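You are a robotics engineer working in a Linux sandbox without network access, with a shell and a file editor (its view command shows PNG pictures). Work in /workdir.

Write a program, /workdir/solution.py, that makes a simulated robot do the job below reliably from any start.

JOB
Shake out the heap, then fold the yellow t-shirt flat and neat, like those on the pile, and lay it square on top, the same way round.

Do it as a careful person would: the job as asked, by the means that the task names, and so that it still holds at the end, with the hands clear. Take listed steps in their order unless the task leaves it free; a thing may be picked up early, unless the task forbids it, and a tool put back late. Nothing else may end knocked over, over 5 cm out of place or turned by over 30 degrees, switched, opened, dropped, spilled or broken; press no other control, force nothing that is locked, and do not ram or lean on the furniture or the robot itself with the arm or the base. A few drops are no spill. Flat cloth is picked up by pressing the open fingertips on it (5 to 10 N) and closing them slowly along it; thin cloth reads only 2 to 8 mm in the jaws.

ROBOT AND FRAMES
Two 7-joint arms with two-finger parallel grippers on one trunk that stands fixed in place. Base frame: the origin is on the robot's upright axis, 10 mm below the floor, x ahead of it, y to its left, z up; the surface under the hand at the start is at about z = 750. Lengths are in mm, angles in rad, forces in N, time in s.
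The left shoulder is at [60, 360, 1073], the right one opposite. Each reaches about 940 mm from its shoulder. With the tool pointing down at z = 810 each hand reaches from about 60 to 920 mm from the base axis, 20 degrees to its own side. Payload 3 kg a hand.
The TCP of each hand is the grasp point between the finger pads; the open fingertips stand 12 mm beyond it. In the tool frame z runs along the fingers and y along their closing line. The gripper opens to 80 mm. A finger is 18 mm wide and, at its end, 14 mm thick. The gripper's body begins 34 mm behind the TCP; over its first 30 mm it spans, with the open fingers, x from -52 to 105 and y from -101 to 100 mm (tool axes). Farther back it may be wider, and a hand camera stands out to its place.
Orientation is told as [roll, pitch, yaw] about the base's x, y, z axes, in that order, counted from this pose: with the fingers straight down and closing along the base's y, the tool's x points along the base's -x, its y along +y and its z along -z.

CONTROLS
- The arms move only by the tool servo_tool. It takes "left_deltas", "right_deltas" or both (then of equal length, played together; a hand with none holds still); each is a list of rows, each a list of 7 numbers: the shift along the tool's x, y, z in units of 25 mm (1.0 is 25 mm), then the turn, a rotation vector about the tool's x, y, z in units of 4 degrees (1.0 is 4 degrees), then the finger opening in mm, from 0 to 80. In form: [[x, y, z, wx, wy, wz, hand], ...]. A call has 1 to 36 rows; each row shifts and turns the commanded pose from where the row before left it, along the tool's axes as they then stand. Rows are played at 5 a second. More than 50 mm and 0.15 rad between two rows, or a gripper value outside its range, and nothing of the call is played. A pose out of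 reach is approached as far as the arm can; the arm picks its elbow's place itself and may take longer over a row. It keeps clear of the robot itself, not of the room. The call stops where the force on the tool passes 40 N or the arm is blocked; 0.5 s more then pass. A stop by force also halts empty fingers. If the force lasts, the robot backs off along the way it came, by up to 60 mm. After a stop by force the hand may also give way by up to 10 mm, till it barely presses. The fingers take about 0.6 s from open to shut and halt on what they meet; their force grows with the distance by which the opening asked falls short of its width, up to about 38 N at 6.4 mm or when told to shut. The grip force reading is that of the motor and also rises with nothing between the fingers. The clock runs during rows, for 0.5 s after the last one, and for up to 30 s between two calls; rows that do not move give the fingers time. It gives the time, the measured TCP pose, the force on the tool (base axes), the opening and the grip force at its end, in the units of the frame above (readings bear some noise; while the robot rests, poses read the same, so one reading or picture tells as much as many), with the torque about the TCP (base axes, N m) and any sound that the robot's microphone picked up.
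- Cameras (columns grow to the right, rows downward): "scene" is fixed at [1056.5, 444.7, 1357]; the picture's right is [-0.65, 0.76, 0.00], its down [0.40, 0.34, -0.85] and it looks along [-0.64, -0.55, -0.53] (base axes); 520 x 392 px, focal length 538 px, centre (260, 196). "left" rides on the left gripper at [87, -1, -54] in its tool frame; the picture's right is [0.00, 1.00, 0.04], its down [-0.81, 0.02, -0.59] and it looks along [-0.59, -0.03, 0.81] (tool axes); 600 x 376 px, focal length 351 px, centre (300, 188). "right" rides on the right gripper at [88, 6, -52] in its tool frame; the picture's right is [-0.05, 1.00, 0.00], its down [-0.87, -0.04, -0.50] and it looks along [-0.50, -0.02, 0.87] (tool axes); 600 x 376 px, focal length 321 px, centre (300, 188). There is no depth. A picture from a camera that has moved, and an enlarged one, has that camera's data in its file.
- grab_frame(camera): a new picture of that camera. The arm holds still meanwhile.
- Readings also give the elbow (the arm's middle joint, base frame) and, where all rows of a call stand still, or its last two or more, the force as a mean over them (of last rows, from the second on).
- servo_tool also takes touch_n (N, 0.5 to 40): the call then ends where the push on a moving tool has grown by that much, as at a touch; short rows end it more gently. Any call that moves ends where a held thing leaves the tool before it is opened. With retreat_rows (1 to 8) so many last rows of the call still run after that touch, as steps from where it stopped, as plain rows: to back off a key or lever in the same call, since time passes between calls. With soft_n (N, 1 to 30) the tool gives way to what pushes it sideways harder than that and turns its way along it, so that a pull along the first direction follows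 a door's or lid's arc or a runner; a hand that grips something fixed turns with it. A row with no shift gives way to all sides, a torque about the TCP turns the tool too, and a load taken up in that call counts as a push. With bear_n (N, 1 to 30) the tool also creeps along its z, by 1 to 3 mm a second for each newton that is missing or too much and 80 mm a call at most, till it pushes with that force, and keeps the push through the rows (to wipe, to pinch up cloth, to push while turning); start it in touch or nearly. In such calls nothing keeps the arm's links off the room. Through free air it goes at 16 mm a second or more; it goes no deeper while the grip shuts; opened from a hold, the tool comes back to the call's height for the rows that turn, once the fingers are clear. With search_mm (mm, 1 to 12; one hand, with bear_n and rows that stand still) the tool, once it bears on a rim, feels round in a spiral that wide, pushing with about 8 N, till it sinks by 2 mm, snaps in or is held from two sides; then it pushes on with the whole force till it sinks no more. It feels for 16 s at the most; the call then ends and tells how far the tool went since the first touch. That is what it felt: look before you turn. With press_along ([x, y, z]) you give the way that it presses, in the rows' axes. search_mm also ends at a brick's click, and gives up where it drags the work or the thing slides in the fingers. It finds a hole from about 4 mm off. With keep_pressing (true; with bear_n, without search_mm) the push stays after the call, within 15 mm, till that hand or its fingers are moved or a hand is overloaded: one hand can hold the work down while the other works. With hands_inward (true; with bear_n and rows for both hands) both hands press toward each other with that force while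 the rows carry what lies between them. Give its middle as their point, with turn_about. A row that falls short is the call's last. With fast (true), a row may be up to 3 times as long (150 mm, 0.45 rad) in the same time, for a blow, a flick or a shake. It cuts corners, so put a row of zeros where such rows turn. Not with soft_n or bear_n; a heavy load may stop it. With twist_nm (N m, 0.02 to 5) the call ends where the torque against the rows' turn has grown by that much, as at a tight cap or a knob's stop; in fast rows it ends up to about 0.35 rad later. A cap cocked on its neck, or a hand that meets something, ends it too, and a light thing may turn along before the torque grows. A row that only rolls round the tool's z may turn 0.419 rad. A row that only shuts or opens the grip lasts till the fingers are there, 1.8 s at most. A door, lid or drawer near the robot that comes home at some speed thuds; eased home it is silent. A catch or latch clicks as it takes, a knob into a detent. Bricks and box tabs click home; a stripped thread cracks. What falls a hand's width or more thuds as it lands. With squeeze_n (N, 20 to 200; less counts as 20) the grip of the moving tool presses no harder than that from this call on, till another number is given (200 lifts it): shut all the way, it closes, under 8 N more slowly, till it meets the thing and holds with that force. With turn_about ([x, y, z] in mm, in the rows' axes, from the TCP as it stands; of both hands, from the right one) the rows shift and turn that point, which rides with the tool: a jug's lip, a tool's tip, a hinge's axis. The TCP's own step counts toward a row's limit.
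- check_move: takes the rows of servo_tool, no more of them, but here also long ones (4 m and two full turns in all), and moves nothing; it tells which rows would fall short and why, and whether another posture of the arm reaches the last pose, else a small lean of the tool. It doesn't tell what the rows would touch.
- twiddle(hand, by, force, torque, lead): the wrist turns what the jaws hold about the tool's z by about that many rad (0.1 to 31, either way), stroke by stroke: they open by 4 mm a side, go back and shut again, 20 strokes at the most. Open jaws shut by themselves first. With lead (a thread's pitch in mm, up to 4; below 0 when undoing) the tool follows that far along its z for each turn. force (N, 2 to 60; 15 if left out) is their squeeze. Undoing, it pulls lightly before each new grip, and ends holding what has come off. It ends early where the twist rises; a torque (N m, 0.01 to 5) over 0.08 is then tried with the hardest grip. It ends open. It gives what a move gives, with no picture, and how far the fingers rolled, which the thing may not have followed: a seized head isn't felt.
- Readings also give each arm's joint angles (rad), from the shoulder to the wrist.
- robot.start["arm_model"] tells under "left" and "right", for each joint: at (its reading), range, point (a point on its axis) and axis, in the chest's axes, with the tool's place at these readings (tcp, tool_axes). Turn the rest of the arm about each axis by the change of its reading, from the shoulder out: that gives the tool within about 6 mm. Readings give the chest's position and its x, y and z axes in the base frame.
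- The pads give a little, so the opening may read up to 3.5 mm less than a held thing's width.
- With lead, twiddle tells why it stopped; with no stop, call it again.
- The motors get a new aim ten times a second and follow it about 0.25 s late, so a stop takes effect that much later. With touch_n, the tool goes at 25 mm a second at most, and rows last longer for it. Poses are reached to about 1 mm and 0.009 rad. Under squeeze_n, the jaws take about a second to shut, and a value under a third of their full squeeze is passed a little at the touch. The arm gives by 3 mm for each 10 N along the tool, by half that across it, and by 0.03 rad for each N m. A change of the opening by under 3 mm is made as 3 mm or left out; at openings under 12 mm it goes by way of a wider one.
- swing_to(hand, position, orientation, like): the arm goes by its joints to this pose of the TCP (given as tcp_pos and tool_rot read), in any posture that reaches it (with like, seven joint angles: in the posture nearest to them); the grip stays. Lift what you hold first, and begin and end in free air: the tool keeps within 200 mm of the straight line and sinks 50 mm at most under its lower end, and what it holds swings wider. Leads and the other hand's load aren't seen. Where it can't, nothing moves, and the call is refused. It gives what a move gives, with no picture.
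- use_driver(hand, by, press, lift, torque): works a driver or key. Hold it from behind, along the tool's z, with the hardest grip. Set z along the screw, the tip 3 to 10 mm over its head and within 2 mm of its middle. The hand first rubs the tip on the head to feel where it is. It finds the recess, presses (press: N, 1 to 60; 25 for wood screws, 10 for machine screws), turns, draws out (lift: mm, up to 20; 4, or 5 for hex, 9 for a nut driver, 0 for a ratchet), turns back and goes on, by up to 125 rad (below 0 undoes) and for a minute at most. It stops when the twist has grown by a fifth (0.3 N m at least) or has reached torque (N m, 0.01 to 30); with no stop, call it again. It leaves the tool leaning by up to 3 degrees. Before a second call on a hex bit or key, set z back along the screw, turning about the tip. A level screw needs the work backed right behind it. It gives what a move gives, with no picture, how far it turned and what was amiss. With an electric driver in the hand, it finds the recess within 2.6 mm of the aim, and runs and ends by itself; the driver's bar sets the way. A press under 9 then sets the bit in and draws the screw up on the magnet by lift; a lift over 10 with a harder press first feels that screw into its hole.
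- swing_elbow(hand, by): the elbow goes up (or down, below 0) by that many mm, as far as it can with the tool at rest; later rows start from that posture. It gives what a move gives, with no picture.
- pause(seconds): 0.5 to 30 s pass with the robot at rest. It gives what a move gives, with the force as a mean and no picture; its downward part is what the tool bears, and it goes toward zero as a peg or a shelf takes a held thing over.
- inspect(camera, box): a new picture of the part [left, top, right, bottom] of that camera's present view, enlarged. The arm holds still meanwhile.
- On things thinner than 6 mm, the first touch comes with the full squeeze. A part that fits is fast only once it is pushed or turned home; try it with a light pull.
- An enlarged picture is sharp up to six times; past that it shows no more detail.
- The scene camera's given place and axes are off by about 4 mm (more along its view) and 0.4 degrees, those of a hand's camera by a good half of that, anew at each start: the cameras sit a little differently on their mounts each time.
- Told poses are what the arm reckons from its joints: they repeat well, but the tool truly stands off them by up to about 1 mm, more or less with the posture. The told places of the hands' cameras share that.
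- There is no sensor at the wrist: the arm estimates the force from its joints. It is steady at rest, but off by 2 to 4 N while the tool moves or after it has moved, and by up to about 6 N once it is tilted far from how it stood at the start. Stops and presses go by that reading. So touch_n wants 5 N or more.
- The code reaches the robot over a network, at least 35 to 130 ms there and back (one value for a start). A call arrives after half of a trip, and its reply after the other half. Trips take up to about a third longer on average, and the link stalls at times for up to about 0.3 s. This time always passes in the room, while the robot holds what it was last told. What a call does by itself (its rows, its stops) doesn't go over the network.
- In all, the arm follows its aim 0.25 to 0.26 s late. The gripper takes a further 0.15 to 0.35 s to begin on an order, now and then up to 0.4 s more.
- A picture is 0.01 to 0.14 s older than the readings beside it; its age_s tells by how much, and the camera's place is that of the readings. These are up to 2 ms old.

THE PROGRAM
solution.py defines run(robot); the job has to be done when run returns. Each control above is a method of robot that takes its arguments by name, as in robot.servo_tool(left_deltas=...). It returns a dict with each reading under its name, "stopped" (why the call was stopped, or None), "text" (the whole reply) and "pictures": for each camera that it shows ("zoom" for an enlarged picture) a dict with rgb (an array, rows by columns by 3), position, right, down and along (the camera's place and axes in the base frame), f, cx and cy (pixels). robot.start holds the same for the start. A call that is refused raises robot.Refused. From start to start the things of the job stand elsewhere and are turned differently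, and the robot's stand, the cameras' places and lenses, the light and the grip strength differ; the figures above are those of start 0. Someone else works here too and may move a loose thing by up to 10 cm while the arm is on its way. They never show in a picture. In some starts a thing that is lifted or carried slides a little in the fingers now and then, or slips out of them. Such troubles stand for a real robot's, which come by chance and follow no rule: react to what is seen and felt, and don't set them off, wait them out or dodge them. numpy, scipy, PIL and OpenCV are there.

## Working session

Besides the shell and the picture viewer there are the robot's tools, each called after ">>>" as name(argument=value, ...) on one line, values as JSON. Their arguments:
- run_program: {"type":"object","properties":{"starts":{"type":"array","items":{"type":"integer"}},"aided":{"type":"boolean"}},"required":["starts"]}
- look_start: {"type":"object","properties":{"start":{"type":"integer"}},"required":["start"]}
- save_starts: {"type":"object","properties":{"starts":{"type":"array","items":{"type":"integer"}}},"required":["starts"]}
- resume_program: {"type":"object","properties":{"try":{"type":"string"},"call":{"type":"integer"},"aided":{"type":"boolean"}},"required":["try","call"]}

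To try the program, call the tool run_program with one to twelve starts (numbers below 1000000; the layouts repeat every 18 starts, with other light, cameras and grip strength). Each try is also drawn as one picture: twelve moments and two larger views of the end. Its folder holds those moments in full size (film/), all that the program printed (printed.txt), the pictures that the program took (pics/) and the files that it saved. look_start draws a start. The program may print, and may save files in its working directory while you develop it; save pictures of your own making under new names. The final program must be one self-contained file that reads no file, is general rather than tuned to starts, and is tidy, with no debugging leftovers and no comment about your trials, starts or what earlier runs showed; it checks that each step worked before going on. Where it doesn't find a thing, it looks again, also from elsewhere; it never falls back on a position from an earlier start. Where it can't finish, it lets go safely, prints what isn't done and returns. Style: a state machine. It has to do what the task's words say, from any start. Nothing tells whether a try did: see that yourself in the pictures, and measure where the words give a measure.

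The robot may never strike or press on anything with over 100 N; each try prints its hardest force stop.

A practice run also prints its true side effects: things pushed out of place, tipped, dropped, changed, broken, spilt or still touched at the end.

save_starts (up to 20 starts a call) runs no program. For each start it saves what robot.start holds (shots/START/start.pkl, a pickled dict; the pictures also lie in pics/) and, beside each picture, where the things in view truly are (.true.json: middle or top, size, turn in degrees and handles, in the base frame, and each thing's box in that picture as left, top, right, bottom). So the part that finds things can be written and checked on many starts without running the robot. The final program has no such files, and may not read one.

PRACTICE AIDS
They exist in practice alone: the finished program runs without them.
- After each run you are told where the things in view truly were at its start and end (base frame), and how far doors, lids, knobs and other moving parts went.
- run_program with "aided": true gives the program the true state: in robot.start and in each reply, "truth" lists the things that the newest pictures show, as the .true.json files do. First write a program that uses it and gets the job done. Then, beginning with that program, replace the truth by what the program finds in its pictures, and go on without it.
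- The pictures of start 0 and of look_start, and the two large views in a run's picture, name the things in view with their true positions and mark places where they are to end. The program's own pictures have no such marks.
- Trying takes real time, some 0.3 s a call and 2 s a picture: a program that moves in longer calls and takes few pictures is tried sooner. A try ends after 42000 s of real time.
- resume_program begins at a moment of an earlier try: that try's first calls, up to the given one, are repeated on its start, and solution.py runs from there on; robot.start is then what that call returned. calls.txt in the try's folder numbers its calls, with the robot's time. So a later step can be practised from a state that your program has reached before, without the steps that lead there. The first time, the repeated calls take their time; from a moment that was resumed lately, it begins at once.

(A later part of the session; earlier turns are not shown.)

View /workdir/pics/sheet.png

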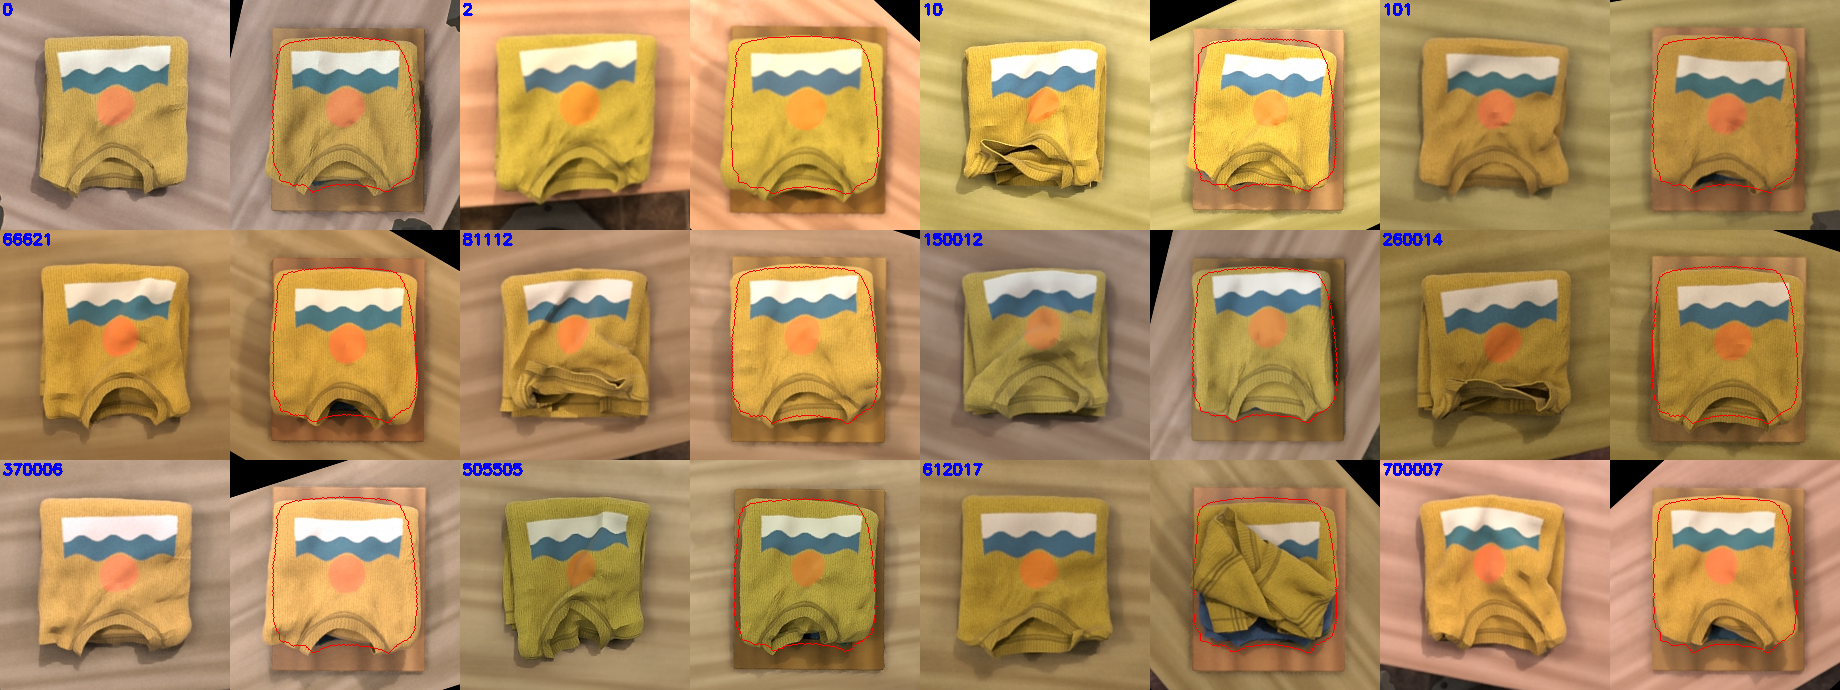

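```bash
cd /workdir && ls && ls runs | tail -15 && cat runs/029_start612017/log.txt | tail -80 && cat dev/var.py
```

```text
dev
mont.py
pics
runs
shots
solution.py
src
start0
tr.py
028_start700007
028_start810002
028_start900007
029_start0
029_start10
029_start101
029_start150012
029_start2
029_start260014
029_start370006
029_start505505
029_start612017
029_start66621
029_start700007
029_start81112
[46] fold_right/fold_side/take/reach_for/enter  t=68.7 r3 | l [451, -116, 812] Fz-0 o32.2 g0 q0.1,0.8,0.9,2.0,-1.5,0.8,-1.3 | r [661, -203, 809] Fz2 o32.0 g0 q-0.2,0.7,0.5,1.9,-0.5,0.7,-2.5 
[47] fold_right/fold_side/take/reach_for/confirm_cloth/view grab_frame t=None r1 
[48] fold_right/fold_side/take/reach_for/confirm_cloth/view grab_frame t=None r1 
[49] fold_right/fold_side/take/reach_for/set_down  t=70.2 r7 | l [449, -117, 756] Fz4 o32.2 g0 q0.1,0.9,0.8,1.9,-1.6,0.8,-1.2 | r [661, -203, 754] Fz3 o31.9 g0 q-0.2,0.8,0.4,1.9,-0.6,0.6,-2.5 
[50] fold_right/fold_side/take/pinch/press/bear  t=72.1 r32 | l [451, -117, 756] Fz8 o2.6 g28 q0.1,0.9,0.8,1.9,-1.6,0.8,-1.2 | r [662, -202, 753] Fz8 o1.8 g27 q-0.2,0.8,0.4,1.9,-0.6,0.6,-2.5 
[51] fold_right/fold_side/carry  t=75.7 r59 | l [455, -40, 766] Fz-1 o2.5 g28 q-0.0,0.8,0.8,2.1,-1.6,0.7,-1.2 | r [684, 6, 769] Fz2 o1.8 g28 q0.2,1.0,0.5,1.4,-0.5,0.9,-2.3 
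[52] fold_right/fold_side/stroke_off  t=77.5 r28 | l [457, -24, 816] Fz-2 o25.4 g0 q-0.1,0.7,0.9,2.2,-1.5,0.7,-1.3 | r [686, 42, 817] Fz1 o25.8 g0 q0.2,1.0,0.5,1.3,-0.5,1.0,-2.3 
[53] fold_right/fold_side  t=78.2 r2 | l [427, -21, 840] Fz-1 o25.4 g0 q-0.2,0.5,0.9,2.3,-1.5,0.6,-1.3 
[54] fold_right/see_cloth/survey/part  t=80.7 r2 | l [427, 218, 908] Fz-0 o25.4 g0 q-0.1,-0.2,0.4,2.9,-0.5,0.0,-2.4 | r [686, -220, 909] Fz1 o25.8 g0 q-0.3,0.6,0.6,1.8,-0.4,0.9,-2.6 
[55] fold_right/see_cloth/survey  t=82.1 r1 | l [555, 123, 1107] Fz-2 o80.0 g0 q0.4,-0.2,0.1,2.5,-0.0,0.3,-2.6 | r [561, -125, 1103] Fz0 o80.0 g0 q-0.3,-0.3,0.8,2.5,0.6,0.3,-3.1 
[56] fold_right/see_cloth/survey/view grab_frame t=None r1 
[57] fold_right/see_cloth/survey/view grab_frame t=None r1 
## fold_right t=82.1 table 738.9 F [767, -9] 175.8 edges [[-92, 68], [-94, 68], [-95, 66], [-94, 63], [-89, 58]] | neck [3, -11, 1] own [[320, -53, 20], [323, 7, 15], [63, -43, 7], [64, 13, 16]] corners [[9, -80, 10], [12, 64, 9], [332, 54, 12], [327, -91, 1]] top 35 open 0.56
[58] fold_half/take/reach_for/enter  t=85.0 r2 | l [754, 38, 813] Fz-0 o52.0 g0 q0.4,1.0,-0.1,1.2,0.6,0.9,-1.6 | r [747, -79, 813] Fz2 o52.0 g0 q0.0,0.9,0.4,1.4,0.1,0.7,-1.3 
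[59] fold_half/take/reach_for/confirm_cloth/view grab_frame t=None r1 
[60] fold_half/take/reach_for/confirm_cloth/view grab_frame t=None r2 
[61] fold_half/take/reach_for/set_down  t=86.4 r10 | l [753, 37, 759] Fz0 o52.0 g0 q0.4,1.1,-0.0,1.2,0.6,0.9,-1.6 | r [746, -77, 758] Fz1 o52.0 g0 q0.0,1.1,0.4,1.4,0.1,0.7,-1.4 
[62] fold_half/take/pinch/press/bear  t=94.6 r154 | l [754, 33, 757] Fz8 o5.2 g28 q0.4,1.1,-0.0,1.2,0.6,0.9,-1.6 | r [747, -75, 757] Fz6 o5.0 g28 q0.0,1.1,0.4,1.4,0.1,0.7,-1.4 
[63] fold_half/carry  t=98.0 r83 | l [519, 54, 778] Fz1 o5.0 g29 q0.4,0.5,0.1,2.2,1.0,0.3,-2.0 | r [513, -63, 778] Fz2 o4.9 g28 q-0.1,0.6,0.6,2.3,0.3,0.1,-1.4 
[64] fold_half/stroke_off  t=100.0 r44 | l [466, 56, 821] Fz-0 o36.0 g0 q0.5,0.3,0.2,2.4,1.0,0.3,-1.9 | r [461, -60, 822] Fz1 o35.9 g0 q-0.2,0.5,0.8,2.5,0.4,0.1,-1.4 
[65] fold_half/see_cloth/survey/part  t=101.9 r23 | l [467, 219, 909] Fz-1 o36.0 g0 q0.3,-0.1,0.0,2.6,0.7,0.6,-2.0 | r [461, -222, 909] Fz1 o35.9 g0 q-0.9,-0.2,1.2,2.6,1.0,0.7,-2.1 
[66] fold_half/see_cloth/survey/unwind swing_to t=105.4 r3 | r [520, -330, 1050] Fz0 o35.9 g0 q0.1,-0.2,-0.0,2.4,-0.0,1.0,-1.5 
[67] fold_half/see_cloth/survey  t=108.2 r3 | l [547, 110, 1106] Fz-2 o79.7 g0 q0.3,-0.2,0.2,2.5,-0.0,0.3,-2.6 | r [555, -139, 1104] Fz1 o79.8 g0 q0.5,-0.3,-0.1,2.5,0.0,0.3,-2.8 
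[68] fold_half/see_cloth/survey/view grab_frame t=None r1 
[69] fold_half/see_cloth/survey/view grab_frame t=None r1 
## fold_half t=108.2 table 738.9 F [762, -20] 176.9 | neck [319, -5, 25] own [[294, -31, 17], [294, 25, 9], [274, -30, 25], [277, -1, 5]] corners [[158, -79, 9], [161, 80, 16], [312, 69, 20], [303, -82, 27]] top 50 open 0.28
[70] stack/see_pile/close_up/park_right  t=110.6 r2 | r [480, -380, 1018] Fz-0 o79.8 g0 q0.0,-0.3,-0.1,2.6,-0.0,0.9,-1.6 
[71] stack/see_pile/close_up  t=112.3 r1 | l [454, 430, 993] Fz-1 o79.7 g0 q0.1,-0.5,-0.3,3.0,-0.2,0.1,-3.3 
[72] stack/see_pile/close_up/view grab_frame t=None r1 
[73] stack/_see_packet/see_packet/close_up/park_right  t=113.3 r1 | r [480, -380, 1018] Fz1 o79.8 g0 q0.0,-0.3,-0.1,2.6,-0.0,0.9,-1.6 
[74] stack/_see_packet/see_packet/close_up  t=115.6 r2 | l [475, -6, 993] Fz-1 o79.7 g0 q-0.6,0.1,1.4,2.4,-0.9,0.5,-1.7 
[75] stack/_see_packet/see_packet/close_up/view grab_frame t=None r1 
## packet t=115.6 table 738.9 F [525, -10] 359.7 rect [0, 0] 0.0 size [167, 160] over 4 | neck [-82, 1, 25] own [[-58, -26, 17], [-56, 30, 9], [-38, -26, 25], [-39, 3, 5]] corners [[75, -81, 9], [80, 78, 16], [-71, 75, 20], [-70, -77, 27]] top 50 open 0.28
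[76] stack  t=117.7 r2 | l [480, 110, 989] Fz-0 o79.7 g0 q-0.6,-0.1,1.1,2.4,0.2,0.8,-1.2 
[77] stack/unwind swing_to t=120.2 r2 | l [520, 330, 1050] Fz1 o79.7 g0 q0.1,-0.2,-0.0,2.4,-0.0,1.0,-1.5 
[78] stack/take_packet/reach_for/enter  t=122.0 r2 | l [475, -9, 817] Fz-0 o79.7 g0 q0.5,0.4,0.2,2.2,-0.5,0.4,-0.4 
[79] stack/take_packet/reach_for/confirm_cloth/view grab_frame t=None r1 
[80] stack/take_packet/reach_for/set_down  t=123.3 r11 | l [476, -10, 764] Fz0 o79.7 g0 q0.6,0.6,0.1,2.2,-0.6,0.3,-0.3 
[81] stack/take_packet  t=124.3 r20 | l [488, -10, 763] Fz-1 o54.7 g0 q0.6,0.6,0.1,2.2,-0.6,0.3,-0.3 
[82] stack/take_packet/press/bear  t=128.3 r103 | l [491, -11, 758] Fz7 o8.3 g28 q0.6,0.6,0.1,2.2,-0.6,0.3,-0.3 
[83] stack/carry  t=130.1 r53 | l [565, -10, 863] Fz-2 o7.7 g28 q0.3,0.6,0.4,1.9,-0.3,0.7,-0.8 
[84] stack/_hem/hem_dangles/side_view  t=131.1 r26 | r [464, -285, 990] Fz1 o79.8 g0 q0.3,-0.4,-0.2,2.7,0.6,0.7,-2.0 
[85] stack/_hem/hem_dangles/side_view/view grab_frame t=None r3 
[86] stack/_hem/hem_dangles/side_view/park_right  t=132.2 r26 | r [480, -380, 1019] Fz0 o79.8 g0 q0.0,-0.3,-0.1,2.6,-0.0,0.9,-1.6 
## hem False
[87] stack/carry  t=133.4 r32 | l [565, -9, 952] Fz-2 o7.7 g28 q0.2,0.4,0.5,1.9,-0.2,0.9,-0.8 
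[88] stack/carry  t=137.3 r99 | l [505, 427, 1035] Fz-0 o7.4 g28 q-0.2,-0.2,0.1,2.4,0.0,1.0,-0.9 
[89] stack/track_pile/side_view  t=139.3 r43 | r [456, 120, 1112] Fz1 o79.8 g0 q0.4,0.1,0.4,2.0,0.1,0.8,-0.8 
[90] stack/track_pile/side_view/view grab_frame t=None r3 
[91] stack/track_pile/side_view/park_right  t=141.5 r46 | r [482, -381, 1016] Fz0 o79.8 g0 q0.0,-0.3,-0.1,2.6,-0.0,0.9,-1.6 
[92] stack/carry  t=145.6 r128 | l [482, 407, 810] Fz2 o7.4 g28 q-0.1,0.2,-0.1,2.6,-1.1,0.1,0.2 
[93] stack/stroke_off  t=152.0 r134 | l [448, 373, 869] Fz-2 o40.4 g0 q-0.1,-0.1,-0.0,2.8,-0.8,0.2,-0.1 
## stack t=152.0 table 738.9 F [503, 428] 46.7 | neck [-100, 1, 132] own [[-69, -24, 63], [-62, 28, 64], [-47, -30, 80], [-40, 2, 67]] corners [[62, -78, 60], [65, 80, 67], [-93, 61, 72], [-97, -65, 67]] top 132 open 0.28
[94] flatten  t=155.6 r81 | l [549, 476, 868] Fz1 o40.4 g0 q-0.3,0.2,0.1,2.4,-0.0,0.5,-2.5 
[95] flatten  t=157.0 r28 | l [547, 476, 807] Fz1 o80.0 g0 q-0.3,0.4,0.1,2.4,-0.1,0.4,-2.5 
[96] flatten/press/bear  t=158.3 r37 | l [548, 476, 797] Fz2 o80.0 g0 q-0.3,0.4,0.1,2.4,-0.1,0.4,-2.5 
[97] flatten  t=159.5 r26 | l [544, 472, 867] Fz-1 o80.0 g0 q-0.3,0.2,0.1,2.4,-0.0,0.5,-2.5 
[98] flatten  t=161.4 r28 | l [544, 472, 807] Fz-0 o20.0 g0 q-0.3,0.4,0.1,2.4,-0.1,0.4,-2.5 
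[99] flatten/press/bear  t=162.8 r31 | l [544, 472, 794] Fz2 o20.0 g0 q-0.3,0.4,0.1,2.4,-0.1,0.4,-2.5 
[100] flatten  t=164.2 r23 | l [513, 439, 865] Fz-1 o20.0 g0 q-0.3,0.1,0.1,2.5,-0.0,0.5,-2.5 
[101] flatten  t=165.6 r17 | l [513, 438, 808] Fz2 o40.0 g0 q-0.3,0.3,0.1,2.5,-0.1,0.3,-2.4 
[102] flatten/press/bear  t=166.9 r39 | l [513, 438, 802] Fz3 o40.0 g0 q-0.3,0.3,0.1,2.5,-0.1,0.3,-2.4 
[103] flatten  t=168.1 r35 | l [492, 417, 866] Fz0 o40.0 g0 q-0.3,0.1,0.2,2.6,-0.0,0.5,-2.4 
[104] flatten  t=169.5 r18 | l [493, 417, 808] Fz2 o70.0 g0 q-0.3,0.3,0.1,2.6,-0.1,0.3,-2.4 
[105] flatten/press/bear  t=170.9 r44 | l [492, 418, 802] Fz3 o70.0 g0 q-0.3,0.3,0.1,2.6,-0.1,0.3,-2.4 
[106] flatten  t=172.1 r30 | l [489, 413, 867] Fz-1 o70.0 g0 q-0.3,0.1,0.2,2.6,-0.0,0.5,-2.4 
[107] flatten  t=173.5 r18 | l [490, 414, 807] Fz1 o20.4 g0 q-0.3,0.3,0.1,2.6,-0.1,0.3,-2.3 
[108] flatten/press/bear  t=174.8 r49 | l [489, 413, 798] Fz2 o20.4 g0 q-0.3,0.3,0.1,2.6,-0.2,0.3,-2.3 
[109] flatten  t=176.0 r27 | l [468, 392, 866] Fz0 o20.4 g0 q-0.3,0.0,0.2,2.7,-0.0,0.4,-2.4 
[110] flatten  t=177.4 r12 | l [468, 390, 807] Fz1 o79.6 g0 q-0.3,0.2,0.2,2.7,-0.1,0.3,-2.3 
[111] flatten/press/bear  t=178.8 r32 | l [468, 391, 797] Fz2 o79.6 g0 q-0.3,0.2,0.2,2.7,-0.2,0.2,-2.3 
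[112] flatten  t=180.0 r19 | l [462, 385, 867] Fz0 o79.6 g0 q-0.3,-0.0,0.3,2.7,-0.0,0.4,-2.4 
[113] flatten  t=181.9 r18 | l [461, 384, 807] Fz-1 o29.9 g0 q-0.3,0.2,0.2,2.7,-0.2,0.3,-2.3 
[114] flatten/press/bear  t=183.2 r27 | l [461, 384, 795] Fz2 o29.9 g0 q-0.3,0.2,0.2,2.7,-0.2,0.2,-2.2 
[115] flatten  t=184.4 r25 | l [461, 384, 965] Fz-1 o29.9 g0 q-0.3,-0.3,0.3,2.7,0.1,0.7,-2.5 
[116] check/_see_packet/see_packet/close_up/park_right  t=185.2 r1 | r [479, -380, 1019] Fz-0 o79.8 g0 q0.0,-0.3,-0.1,2.6,-0.0,0.9,-1.6 
[117] check/_see_packet/see_packet/close_up  t=186.8 r1 | l [455, 430, 992] Fz0 o80.0 g0 q0.0,-0.5,-0.2,3.0,0.1,0.1,-3.5 
[118] check/_see_packet/see_packet/close_up/view grab_frame t=None r1 
Not done: the shirt is on the pile, but not square: its edges are up to 23 mm off those of the pile, and cloth sticks out by 4 mm.
## check t=186.8 table 738.9 F [503, 428] 46.7 rect [6, 2] -1.8 size [140, 153] over 4 | neck [36, 29, 63] own [[-68, -23, 49], [-63, 29, 54], [-45, -29, 58], [-39, 1, 51]] corners [[69, -78, 41], [72, 81, 45], [-67, 58, 46], [-72, -63, 45]] top 82 open 0.24
F=dict(COUNT=6,STEP=85.0);L=dict(COLLAR_RELEASE=(36,((15,0),(42,0),(52,45))))
VARIANTS={"all":dict(),150012:{},2:L,81112:F,260014:{**F,**L},66621:{},370006:F, 612017:L,505505:{**F,**L},700007:F,10:L,0:{**F,**L},101:{}}
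```

```bash
cd /workdir && cat src/a_head.py src/b_arms.py src/d_job.py
```

```text
"""Shake out a t-shirt, fold it like those on the pile and lay it on top.

The shirt is lifted by its shoulders, shaken and spread face down. Both sides are
folded in, the collar end is folded over onto the hem, and one hand carries the
packet to the pile and pats it flat. The hand cameras check the cloth after every step.

Lengths are in mm. A hand's pose is [x, y, z, yaw, lean x, lean y], where the lean
is the horizontal way in which the wrist tips, times the angle.
"""
from collections import Counter
from contextlib import suppress

import cv2
import numpy as np
from scipy import ndimage, optimize
from scipy.spatial.transform import Rotation

HANDS = ("left", "right")
SIDE = {"left": 1, "right": -1}
TOOL_DOWN = np.diag([-1.0, 1.0, -1.0])
FINGERTIP, FINGER_THICKNESS = 12.0, 14.0
FULL_SQUEEZE = 200
rad = np.radians


class Trouble(Exception):
    """A step did not go as planned."""


def unit(v):
    return np.asarray(v, float) / np.linalg.norm(v)


def heading(angle):
    return np.array([np.cos(angle), np.sin(angle)])


def angle_of(v):
    return float(np.arctan2(v[1], v[0]))


def wrap(angle, about=0.0, period=2 * np.pi):
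    return (angle - about + period / 2) % period - period / 2 + about


def arch(radius, height, count):
    """Steps over half an ellipse: (part of the way, distance across, height)."""
    return [(a / np.pi, radius * (1 - np.cos(a)), height * np.sin(a))
            for a in np.linspace(0, np.pi, count + 1)[1:]]


def pose(xy, z, yaw, lean=(0.0, 0.0)):
    return np.array([xy[0], xy[1], z, yaw, lean[0], lean[1]], float)


def shifted(p, xy=(0.0, 0.0), z=0.0):
    return p + pose(xy, z, 0.0)


def at_height(p, z):
    return shifted(p, z=z - p[2])


def tool_axes(p):
    tip = Rotation.from_rotvec([-p[5], p[4], 0.0]) * Rotation.from_rotvec([0.0, 0.0, p[3]])
    return tip.as_matrix() @ TOOL_DOWN


def pose_from_axes(hand, position, axes):
    up = -axes[:, 2]
    lean = up[:2] * np.arccos(np.clip(up[2], -1, 1)) / max(np.linalg.norm(up[:2]), 1e-9)
    twist = Rotation.from_rotvec([lean[1], -lean[0], 0.0]).as_matrix() @ axes @ TOOL_DOWN
    return pose(position, position[2], wrap(angle_of(twist[:, 0]), -SIDE[hand] * rad(130)), lean)


class Arms:
    """Moves the hands through poses in the base frame and checks that they arrive."""

    HOME_JOINTS = [0.0, -0.1, 0.0, 2.3, 0.0, 0.9, -1.6]

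    def __init__(self, robot):
        self.robot = robot
        self.readings = robot.start
        self.jaws = {hand: min(80.0, robot.start[hand + "_opening"]) for hand in HANDS}
        self.trail = {}
        self.mounts = {}
        for hand in HANDS:
            picture = robot.start["pictures"].get(hand) or self.picture(hand)
            axes = tool_axes(self.pose(hand))
            self.mounts[hand] = (axes.T @ (picture["position"] - self.pose(hand)[:3]),
                                 axes.T @ np.array([picture[k] for k in ("right", "down", "along")]).T)

    def pose(self, hand):
        axes = Rotation.from_euler("xyz", self.readings[hand + "_tool_rot"]).as_matrix() @ TOOL_DOWN
        return pose_from_axes(hand, self.readings[hand + "_tcp_pos"], axes)

    def opening(self, hand):
        return self.readings[hand + "_opening"]

    def holds(self, hand):
        return self.jaws[hand] == 0 and self.opening(hand) > 0.5

    def picture(self, hand):
        return self.robot.grab_frame(camera=hand)["pictures"][hand]

    def camera_pose(self, hand, eye, target, yaw):
        """The pose that puts the hand's camera at eye, looking at target."""
        along = unit(np.subtract(target, eye))
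        right = np.array([-np.sin(yaw), np.cos(yaw), 0.0])
        right = unit(right - along * (right @ along))
        offset, mount = self.mounts[hand]
        axes = np.array([right, np.cross(along, right), along]).T @ mount.T
        return pose_from_axes(hand, eye - axes @ offset, axes)

    def rows(self, routes, step, turn):
        """Cut the hands' routes, lists of poses of equal length, into servo rows."""
        here = {hand: self.pose(hand) for hand in routes}
        rows = {hand: [] for hand in routes}
        for goals in zip(*routes.values()):
            legs = {hand: goal - here[hand] for hand, goal in zip(routes, goals)}
            count = int(np.ceil(max(max(np.linalg.norm(leg[:3]) / step, np.linalg.norm(leg[3:]) / turn, 1)
                                    for leg in legs.values())))
            for hand, leg in legs.items():
                for _ in range(count):
                    axes, there = tool_axes(here[hand]), here[hand] + leg / count
                    spin = Rotation.from_matrix(axes.T @ tool_axes(there)).as_rotvec()
                    row = np.r_[axes.T @ leg[:3] / count / 25, spin / rad(4), self.jaws[hand]]
                    rows[hand].append(row.round(6).tolist())
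                    here[hand] = there
        return rows

    def play(self, rows, **options):
        self.readings = self.robot.servo_tool(**{hand + "_deltas": r for hand, r in rows.items()}, **options)
        return self.readings["stopped"]

    def follow(self, routes, step=40.0, jaws=None):
        """Go along the routes at up to step mm a row."""
        if jaws is not None:
            self.jaws.update({hand: float(jaws) for hand in routes})
        fast = step > 48
        rows = self.rows(routes, step, 0.28 if fast else 0.12)
        for first in range(0, len(next(iter(rows.values()))), 36):
            stopped = self.play({hand: r[first:first + 36] for hand, r in rows.items()}, fast=fast)
            if stopped:
                raise Trouble(stopped)
        for hand, route in routes.items():
            miss = route[-1] - self.pose(hand)
            if np.linalg.norm(miss[:3]) > 12 or np.linalg.norm(miss[3:]) > 0.15:
                raise Trouble(f"the {hand} hand fell short by {np.linalg.norm(miss[:3]):.0f} mm")

    def go(self, goals, step=80.0, jaws=None):
        self.follow({hand: [goal] for hand, goal in goals.items()}, step, jaws)

    def part(self, low):
        """Draw both hands straight out to their own sides, no lower than low."""
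        goals = {}
        for hand in HANDS:
            goal = self.pose(hand)
            goal[1] = SIDE[hand] * max(SIDE[hand] * goal[1], 220)
            goals[hand] = at_height(goal, max(goal[2], low))
        self.go(goals)

    def enter(self, goals, jaws):
        """Bring the hands to their goals from their own sides, already turned."""
        routes = {}
        for hand, goal in goals.items():
            beside = shifted(goal, z=70)
            beside[1] = SIDE[hand] * max(SIDE[hand] * goal[1], 200)
            routes[hand] = [beside, goal]
        self.follow(routes, 80.0, jaws)

    def unwind(self):
        """Give an arm whose joints have wound up its plain posture again."""
        for hand in HANDS:
            if np.abs(self.readings[hand + "_joint angles"])[[0, 2, 4]].max() > 1.1:
                with suppress(self.robot.Refused):
                    self.readings = self.robot.swing_to(
                        hand=hand, position=[520, SIDE[hand] * 330, 1050],
                        orientation=[0, 0, -SIDE[hand] * np.pi / 2], like=self.HOME_JOINTS)

    def bear(self, routes, openings, force, squeeze):
        """Bear down while the jaws go through these openings and the hands through as many poses."""
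        rows = {hand: [row[:6] + [float(opening)] for row, opening in zip(steps, openings)]
                for hand, steps in self.rows(routes, np.inf, np.inf).items()}
        self.jaws.update({hand: float(openings[-1]) for hand in routes})
        stopped = self.play(rows, bear_n=force, squeeze_n=squeeze)
        if stopped:
            raise Trouble(stopped)

    def press(self, hands, openings, force=7, squeeze=60):
        """Bear down on the spot while the jaws go through these openings."""
        self.bear({hand: [self.pose(hand)] * len(openings) for hand in hands}, openings, force, squeeze)

    def feel_down(self, hand, depth):
        """The height of the fingertips once they rest on what lies below them."""
        if not self.play(self.rows({hand: [shifted(self.pose(hand), z=-depth)]}, 4.0, 1.0), touch_n=6):
            raise Trouble("the fingers felt no table")
        self.press([hand], [self.jaws[hand]] * 3)
        return self.pose(hand)[2] - FINGERTIP

    def set_down(self, grips):
        """Lower the open hands to where they take up the cloth."""
        self.trail = {hand: [shifted(grip, z=10)] for hand, grip in grips.items()}
        self.go(grips, 20.0)

    def pinch(self, hands, width, thick=False):
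        """Press the open fingertips on the cloth and close them along it.

        A limited squeeze shuts slowly but may stop short in many layers; these are gathered in steps instead.
        """
        if thick:
            self.press(hands, [width, width, *np.linspace(width, 20, int(width / 14)), 0, 0], squeeze=FULL_SQUEEZE)
        else:
            self.press(hands, [width] * 3 + [0] * 2)
        self.check_hold(hands)

    def check_hold(self, hands):
        for hand in hands:
            if not self.holds(hand):
                raise Trouble(f"the {hand} hand does not hold the cloth")

    def carry(self, routes, step=40.0):
        """Follow the routes with the cloth, and note the way for putting it back."""
        try:
            self.follow(routes, step)
        finally:
            gaps = sum(np.linalg.norm(route - self.pose(hand), axis=1) for hand, route in routes.items())
            for hand, route in routes.items():
                self.trail[hand] += route[:gaps.argmin() + 1]
        self.check_hold(routes)

    def stroke_off(self, ways, width, stroke):
        """Let go and brush over the pinched edge, by (distance, rise) steps along each hand's way."""
        self.follow({hand: [shifted(self.pose(hand), way * far, rise) for far, rise in ((0, 0), *stroke)]
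                     for hand, way in ways.items()}, 45.0, width)

    def put_back(self):
        """Lay held cloth down where it was taken up, let go and lift the hands off it."""
        if any(self.holds(hand) for hand in self.trail):
            with suppress(Trouble, self.robot.Refused):
                self.follow({hand: route[::-1] for hand, route in self.trail.items()})
        self.trail = {}
        for _ in range(2):
            with suppress(Trouble, self.robot.Refused):
                self.stroke_off({hand: np.array([0, side]) for hand, side in SIDE.items()}, 50, ((3, 30), (10, 70)))
                return


ROBOT_SHOULDER = {hand: np.array([60.0, SIDE[hand] * 360.0]) for hand in HANDS}
CLOTH = 2.5
PILE_RIM, PILE_TOP = 36, 44
TRIES = 4
SETBACKS = 6
COLLAR_REACH = 802

# Where the shoulders are held, sideways from the neck, and how much cloth each kind of pinch takes.
SHOULDER_HOLD = 142
SHOULDER_BITE, SIDE_BITE, COLLAR_BITE, PACKET_BITE = 21, 20, 38, 55
PACKET_HANG = 93
COUNT, STEP = 14, 40.0

# How each kind of pinch is let go: the opening, and the (distance, rise) steps that brush over the edge.
SHOULDER_RELEASE = 24, ((20, 1), (38, 3), (46, 50))
SIDE_RELEASE = 26, ((14, 5), (28, 12), (36, 50))
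COLLAR_RELEASE = 36, ((15, 10), (35, 16), (45, 55))
PACKET_RELEASE = 40, ((12, 2), (35, 12), (48, 60))

# The last pats as (distance from the pile's middle toward the fold, opening).
PATS = (66, 80), (60, 20), (15, 40), (-15, 70), (-20, 20), (-50, 80), (-60, 30)


class Job:
    """The states of the job. Each looks first, acts if need be, and returns the state that comes next."""

    def __init__(self, robot):
        self.arms = Arms(robot)
        self.tries = Counter()
        self.table = 745.0
        self.size = np.ones(2)
        self.colours = self.corner = self.place = self.pile = self.pile_size = None
        self.shirt = self.mask = None
        self.in_doubt = False

    def attempt(self, what):
        """Count a try at something; tells how many went before."""
        self.tries[what] += 1
        if self.tries[what] > TRIES:
            raise Trouble(f"{TRIES} tries to {what} failed")
        return self.tries[what] - 1

    # Looking

    def view(self, hand):
        return View(self.arms.picture(hand), self.arms.pose(hand), self.arms.opening(hand))

    def survey(self, middle):
        """Look down on this spot with both hands."""
        self.arms.part(self.table + 170)
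        self.arms.unwind()
        self.arms.go({hand: self.arms.camera_pose(hand, np.r_[middle + [0, 140 * side], self.table + 450],
                                                  np.r_[middle + [-25, 20 * side], self.table], np.pi)
                      for hand, side in SIDE.items()}, jaws=80)
        return {hand: self.view(hand) for hand in HANDS}

    def park_right(self):
        self.arms.go({"right": pose((480, -380), self.table + 280, np.pi / 2)})

    def close_up(self, middle, height=340):
        """Look straight down on this spot with the left hand."""
        self.park_right()
        self.arms.unwind()
        self.arms.go({"left": self.arms.camera_pose("left", np.r_[middle, self.table + height],
                                                    np.r_[middle - [15, 0], self.table], np.pi)}, jaws=80)
        return self.view("left")

    def side_view(self, spot, distance, height):
        """Look at this spot from the right while the left hand is busy."""
        eye = np.array([min(spot[0] - 40, 590), spot[1] - distance, self.table + height])
        try:
            self.arms.go({"right": self.arms.camera_pose("right", eye, np.r_[spot, self.table + 60], np.pi / 2)},
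                         jaws=80)
            return self.view("right")
        finally:
            self.park_right()

    def see_cloth(self):
        """Map the shirt anew if it has been touched since the last look."""
        if self.mask is None:
            mask = cloth_mask(self.survey(self.shirt.at(165, 0)), self.colours, self.table + 5)
            if area(mask) < 8000:
                raise Trouble("the shirt is not where it should be")
            self.mask = mask

    def locate_shirt(self, open_sides):
        """Fit the shirt's frame to its collar, hem and open sides; tells how far it strays from its shape."""
        lines = [[COLLAR_TIP, (-1, 30), (0, 0)], [(HEM_CORNER[0], 0), (HEM_CORNER[0], 55)]]
        sides = [[(0, 70), (22, 108)], [(180, HEM_CORNER[1]), HEM_CORNER, (HEM_CORNER[0], 60)]]
        points = np.vstack([along_line(line) * [1, side] for side in (1, -1)
                            for line in lines + sides * (side in open_sides)])
        relaxed = self.size * [0.975, 0.995]
        (_, cuff), (hem, _) = extent(MAP_XY[self.mask], self.shirt)
        moved = Frame(self.shirt.at(hem - HEM_CORNER[0] * relaxed[0], cuff + CUFF_TOP[1] - 10), self.shirt.angle)
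        self.shirt, size, misses = min((fit_outline(self.mask, guess, points, relaxed, (150, 2000))
                                        for guess in (self.shirt, moved)), key=lambda found: found[2].mean())
        return max(np.percentile(misses, 90), HEM_CORNER[0] * (0.95 * self.size[0] - size[0]))
< truncated lines 346-411 >
...         for hand, side in SIDE.items() for s, t in ((-10, 150), (110, -50))]
            return np.sum(np.maximum(lacks, 0) ** 2) + 0.01 * (p[1] ** 2 + p[2] ** 2) + 0.1 * p[0]

        p = optimize.minimize(cost, [780.0, 0.0, 0.0], method="Powell").x
        return Frame(p[:2], np.pi + p[2] / 300)

    def reach_for(self, grips, width):
        """Set the open fingertips over the cloth; the grips' heights count from flat cloth on the table."""
        grips = {hand: shifted(grip, z=self.table + CLOTH + FINGERTIP) for hand, grip in grips.items()}
        self.arms.enter({hand: shifted(grip, z=55) for hand, grip in grips.items()}, width)
        self.confirm_cloth(grips)
        self.mask = None
        self.arms.set_down(grips)

    def take(self, grips, width, thick=False):
        self.reach_for(grips, width)
        self.arms.pinch(grips, width, thick)

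    def take_packet(self, packet, held):
        """Grip all layers from the collar end up to held; tells where the hand then is along the packet.

        The hand leans so that one finger stands on the packet and the other on the table. That one first hovers
        up to the hem, nudging the collar aside, and is then set down to catch the lowest layer too.
        """
        width, tilt = np.clip(held - reach_of(self.mask, packet, 0, 0)[0] + 14, 64, 80), rad(10)
        self.reach_for({"left": pose(packet.at(held - width / 2, 0), (width / 2 + FINGER_THICKNESS) * tilt,
                                     packet.yaw - np.pi / 2, -packet.down * tilt)}, width)
        to_edge = self.corner.local(packet.at(held, 0))[0]
        bite = np.clip(to_edge - 10, 32, PACKET_BITE)
        self.arms.go({"left": shifted(self.arms.pose("left"), packet.down * (width - bite) / 2)}, 8.0, bite)
        self.arms.press(["left"], [bite, *np.repeat(np.linspace(bite, 22, 3), 3), 0, 0], 8, FULL_SQUEEZE)
        self.arms.check_hold(["left"])
        return held - bite / 2

    def fold_side(self, side):
        """Turn a sleeve and the side below it over onto the back."""
        shirt, second = self.shirt, side < 0
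        bite = SIDE_BITE + 3 * self.attempt(f"fold the {HANDS[second]} side in")
        width = bite + 12
        far, near = HANDS[::side]
        crease = self.pile_size[1] / 2 - 2 * second
        hem = reach_of(self.mask, shirt, 0, side * 100, 70)[1]
        holds = {far: (92, 84, 0, 12, 12 + 5 * second), near: (hem - 21, hem - 21, rad(22), 5, 11)}
        grips, routes = {}, {}
        for hand, (s, s_end, lean, slack, rise) in holds.items():
            edge = (side * reach_of(self.mask, shirt, 1, s, 6)).max()
            if edge < crease + 30:
                continue
            t = edge - bite + width / 2
            radius = (t - (2 * crease - edge + bite + slack + 9 * second)) / 2
            yaw = shirt.yaw - SIDE[hand] * np.pi
            grips[hand] = pose(shirt.at(s, side * t), 6 * lean, yaw, shirt.down * lean)
            routes[hand] = [pose(shirt.at(s + (s_end - s) * part, side * (t - across)),
                                 self.table + 16 + 6 * lean + up + rise * part, yaw, shirt.down * lean)
                            for part, across, up in arch(radius, 0.8 * radius, 11)]
        if not grips:
            raise Trouble("the side does not lie flat")
        self.take(grips, width)
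        self.arms.carry(routes)
        self.arms.stroke_off({hand: -side * shirt.left * (0.45 if hand == near else 1) for hand in grips},
                             *SIDE_RELEASE)
        self.arms.go({near: shifted(self.arms.pose(near), shirt.down * 30, 25)})

    def draw_nearer(self, s, distance):
        """Press two fingertips on the strip and slide it toward the robot."""
        self.attempt("draw the shirt into reach")
        self.mask = None
        touch = pose(self.shirt.at(s, 0), self.table + 7 + FINGERTIP, self.shirt.yaw - np.pi)
        self.park_right()
        self.arms.enter({"left": shifted(touch, z=50)}, 80)
        self.arms.go({"left": touch}, 20.0)
        self.arms.press(["left"], [80] * 5)
        drawn = shifted(self.arms.pose("left"), self.shirt.down * distance)
        self.arms.follow({"left": [drawn, drawn, shifted(drawn, z=50)]}, 12.0)

    # States

    def find(self):
        """Find the shirt, the table's height and the pile."""
        for middle in ([600, 20], [500, -100], [500, 140], [720, 0]):
            shirt, contrast = search_shirt(self.survey(np.array(middle, float)), self.table)
            if contrast > 0.06:
                break
        else:
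            raise Trouble("no yellow t-shirt is in sight")
        self.arms.part(0)
        self.arms.go({"left": pose(shirt.at(230, 60), self.table + 50, -np.pi / 2)}, jaws=40)
        self.table = self.arms.feel_down("left", 70) - CLOTH
        self.arms.go({"left": shifted(self.arms.pose("left"), z=70)})
        views = self.survey(shirt.at(140, 0))
        self.shirt, _ = search_shirt(views, self.table)
        self.colours = {hand: ClothColour(view, self.shirt, self.table) for hand, view in views.items()}
        self.corner = find_table(views, self.shirt, self.table)
        inland = self.corner.local(MAP_XY).min(axis=-1)
        floor = (inland < -6) & (inland > -80) & (depth_in(filled(self.shirt.at(*OUTLINE.T))) < -25)
        for hand, view in views.items():
            self.colours[hand].discount(view, self.table, floor, inland < 6)
        middle = spot_pile(views.values(), self.table + PILE_RIM, inland > -5)
        self.see_pile(self.shirt.at(150, 380) if middle is None else middle)
        self.place = self.choose_place()
        return self.shake

    def shake(self):
        """Lift the shirt by its shoulders, shake it out and spread it face down."""
        bite = SHOULDER_BITE + 3 * self.attempt("shake the shirt out")
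        views = self.survey(self.shirt.at(140, 0))
        self.mask = cloth_mask(views, self.colours, self.table + CLOTH)
        shirt, size, misses = fit_outline(self.mask, search_shirt(views, self.table)[0], along_line(OUTLINE), (1, 1))
        if np.percentile(misses, 70) > 15:
            raise Trouble("the shirt's shoulders cannot be made out")
        self.shirt, self.size, width = shirt, np.clip(size, 0.9, 1.1), bite + 12
        t = SHOULDER_HOLD * size[1]
        s = np.interp(SHOULDER_HOLD, *np.transpose([COLLAR_TIP, CUFF_TOP])[::-1]) * size[0] + bite - 2
        hang = HEM_CORNER[0] * self.size[0] - s

        def route(frame, *stations):
            return {hand: [pose(frame.at(s + along, side * (t + 6)), self.table + z, frame.yaw - side * np.pi / 2)
                           for along, z in stations] for hand, side in SIDE.items()}

        self.take({hand: pose(shirt.at(s - width / 2, side * t), 0.5, shirt.yaw - side * np.pi / 2,
                              -shirt.down * rad(2)) for hand, side in SIDE.items()}, width)
        self.arms.carry(route(shirt, (70, hang + 105)), 45.0)
        self.arms.carry(route(shirt, *[(70, hang + z) for z in (165, 95, 165, 95, 95)]), 100.0)
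        self.arms.carry(route(self.place, (hang + 66, hang + 66), (hang + 54, hang + 44), (hang + 41, hang + 21),
                              (60, 60), (30, 41), (0, 22)))
        self.shirt = self.place
        self.arms.stroke_off({hand: -self.place.down for hand in HANDS}, *SHOULDER_RELEASE)
        return self.smooth

    def smooth(self):
        """Brush the collar out if it has flopped onto the back; failing that, shake again."""
        self.see_cloth()
        if self.locate_shirt((1, -1)) < 12 + 4 * self.tries["smooth the shirt"]:
            return self.fold_left
        if self.tries["smooth the shirt"] == TRIES:
            del self.tries["smooth the shirt"]
            return self.shake
        clearance = 5 - self.attempt("smooth the shirt")
        shirt = self.shirt
        neck = reach_of(self.mask, shirt, 0, 0)[1] - 335 * self.size[0]
        route = [pose(shirt.at(neck + s, 0), self.table + CLOTH + FINGERTIP + 2 + clearance + up,
                      shirt.yaw - np.pi, shirt.down * rad(20))
                 for s, up in ((135, 50), (130, 0), (20, 0), (0, 10), (0, 60))]
        self.mask = None
        self.park_right()
        self.arms.enter({"left": route[0]}, 80)
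        self.arms.follow({"left": route}, 20.0)
        return self.smooth

    def fold_left(self):
        """Fold the left side in."""
        self.see_cloth()
        if self.locate_shirt((-1,) if self.tries["fold the left side in"] else (1, -1)) > 30:
            raise Trouble("the shirt does not lie spread out")
        if extent(MAP_XY[self.mask], self.shirt)[1][1] < self.pile_size[1] / 2 + 27:
            return self.fold_right
        self.fold_side(1)
        return self.fold_left

    def fold_right(self):
        """Fold the right side in."""
        self.see_cloth()
        _, size, overhang = fit_rectangle(self.mask, self.shirt.angle)
        if size[1] < self.pile_size[1] + 27 and overhang < 27:
            return self.fold_half
        if self.tries["fold the right side in"]:
            self.locate_shirt(())
        self.fold_side(-1)
        return self.fold_right

    def fold_half(self):
        """Turn the collar end over onto the hem, so that the chest lies on top."""
        self.see_cloth()
        strip, size, _ = fit_rectangle(hull(self.mask), self.shirt.angle)
        if size[0] < self.pile_size[0] + 50:
            return self.stack
        if size[0] < 0.8 * HEM_CORNER[0] * self.size[0]:
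            raise Trouble("the collar end lies crumpled")
        strip, _, _ = fit_rectangle(self.mask, self.shirt.angle)
        self.shirt = shirt = Frame(strip.at(reach_of(self.mask, strip, 0, 0)[0], 0), strip.angle)
        length = np.median([reach_of(self.mask, shirt, 0, t)[1] for t in (-50, 0, 50)])
        middle = reach_of(self.mask, shirt, 1, 35).mean()
        stretch = max(np.linalg.norm(shirt.at(8, middle + side * 58) - ROBOT_SHOULDER[hand])
                      for hand, side in SIDE.items())
        if stretch > COLLAR_REACH and self.tries["draw the shirt into reach"] < TRIES:
            self.draw_nearer(length - 80, stretch - COLLAR_REACH + 10)
            return self.fold_half
        bite = COLLAR_BITE + 2 * self.attempt("fold the shirt in half")
        width = bite + 14
        s, radius = bite - width / 2, (length - 19) / 2 - bite
        grips, routes = {}, {}
        for hand, side in SIDE.items():
            yaw, out = shirt.yaw - side * np.pi / 2, side * shirt.left * rad(23.5)
            grips[hand] = pose(shirt.at(s, middle + side * 58), 4.5, yaw, out - shirt.down * rad(3))
            routes[hand] = [pose(shirt.at(s + across, middle * (1 - part) + 2 * part + side * 57.5),
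                                 self.table + 20 + up + 22 * part, yaw, out)
                            for part, across, up in arch(radius, 1.05 * radius, COUNT)]
        self.take(grips, width, thick=True)
        self.arms.carry(routes, STEP)
        self.arms.stroke_off({hand: shirt.down for hand in HANDS}, *COLLAR_RELEASE)
        return self.fold_half

    def stack(self):
        """Carry the packet by its collar and hem, and lay it on the pile, fold first."""
        arms, again = self.arms, self.attempt("carry the shirt to the pile")
        self.see_cloth()
        expected = Frame(MAP_XY[hull(self.mask)].mean(axis=0), self.shirt.angle + np.pi)
        bare_pile = self.see_pile(self.pile.origin)
        packet, size, overhang = self.see_packet(expected, self.table)
        if np.abs(size - self.pile_size).max() > 45 or overhang > 45:
            raise Trouble("the shirt is not folded like those on the pile")
        free = PACKET_HANG * self.size[0] - 5 * again
        held, hang, yaw = size[0] / 2 - free, free + 18, packet.yaw - np.pi / 2
        arms.go({"left": pose(packet.at(held - 35, 120), self.table + 250, yaw)})
        arms.unwind()
        s = self.take_packet(packet, held)
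        upright = [pose(packet.at(s + (free + 5) * (1 - np.cos(a)), 0), self.table + 20 + hang * np.sin(a), yaw)
                   for a in np.linspace(0.3, 1.35, 5)]
        arms.carry({"left": upright}, 30.0)
        if self.hem_dangles(packet) and not again:
            arms.follow({"left": arms.trail["left"][::-1]}, 30.0)
            arms.stroke_off({"left": -packet.down}, *PACKET_RELEASE)
            return self.stack
        arms.carry({"left": [shifted(arms.pose("left"), z=90)]}, 30.0)
        top = self.table + PILE_TOP
        arms.carry({"left": [pose(self.pile.origin, top + hang + 140, wrap(self.pile.angle) - np.pi / 2)]}, 35.0)
        self.track_pile()
        pile, last = self.pile, self.pile_size[0] / 2 - hang - 3
        route = [pose(pile.at(last + (hang + 20) * (1 - np.sin(a)), 0), top + 26 + (hang - 16) * np.cos(a),
                      wrap(pile.angle) - rad(87.5), -pile.down * rad(15)) for a in np.linspace(0.1, np.pi / 2, 8)]
        arms.carry({"left": [shifted(route[0], z=45)] + route}, 35.0)
        with suppress(Trouble):
            arms.stroke_off({"left": -pile.down}, *PACKET_RELEASE)
        reach = distance_from(pile.origin)
        self.colours["left"].discount(bare_pile, top, reach < 150, reach < 300)
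        return self.flatten

    def flatten(self):
        """Pat the shirt flat on the pile, from the fold to the collar."""
        yaw = wrap(self.pile.angle, -np.pi / 2, np.pi)
        for s, opening in PATS:
            touch = pose(self.pile.at(s, 0), self.table + PILE_TOP + 12 + FINGERTIP, yaw)
            self.arms.follow({"left": [at_height(self.arms.pose("left"), touch[2] + 60), shifted(touch, z=60)]})
            self.arms.follow({"left": [shifted(touch, z=60), touch]}, 25.0, opening)
            self.arms.press(["left"], [opening] * 4, 8)
        self.arms.go({"left": shifted(self.arms.pose("left"), z=170)})
        return self.check

    def check(self):
        """See that the shirt lies square on the pile."""
        packet, size, overhang = self.see_packet(self.pile, self.table + PILE_TOP)
        off = np.abs(np.abs(self.pile.local(packet.corners(size))) - self.pile_size / 2).max()
        if max(off, np.abs(size - self.pile_size).max()) > 25 or overhang > 15:
            print(f"Not done: the shirt is on the pile, but not square: its edges are up to {off:.0f} mm "
                  f"off those of the pile, and cloth sticks out by {overhang:.0f} mm.")
        else:
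            print(f"Done: the shirt measures {size[0]:.0f} x {size[1]:.0f} mm and lies within {off:.0f} mm "
                  "of the pile's edges.")
        return None


def run(robot):
    job = Job(robot)
    state, setbacks = job.find, Counter()
    while state:
        try:
            state = state()
        except (Trouble, robot.Refused) as trouble:
            job.arms.put_back()
            job.mask = None
            setbacks[state] += 1
            if setbacks[state] >= SETBACKS:
                print(f"Not done: the shirt is not folded on the pile. This step failed: {state.__doc__} ({trouble})")
                return
```

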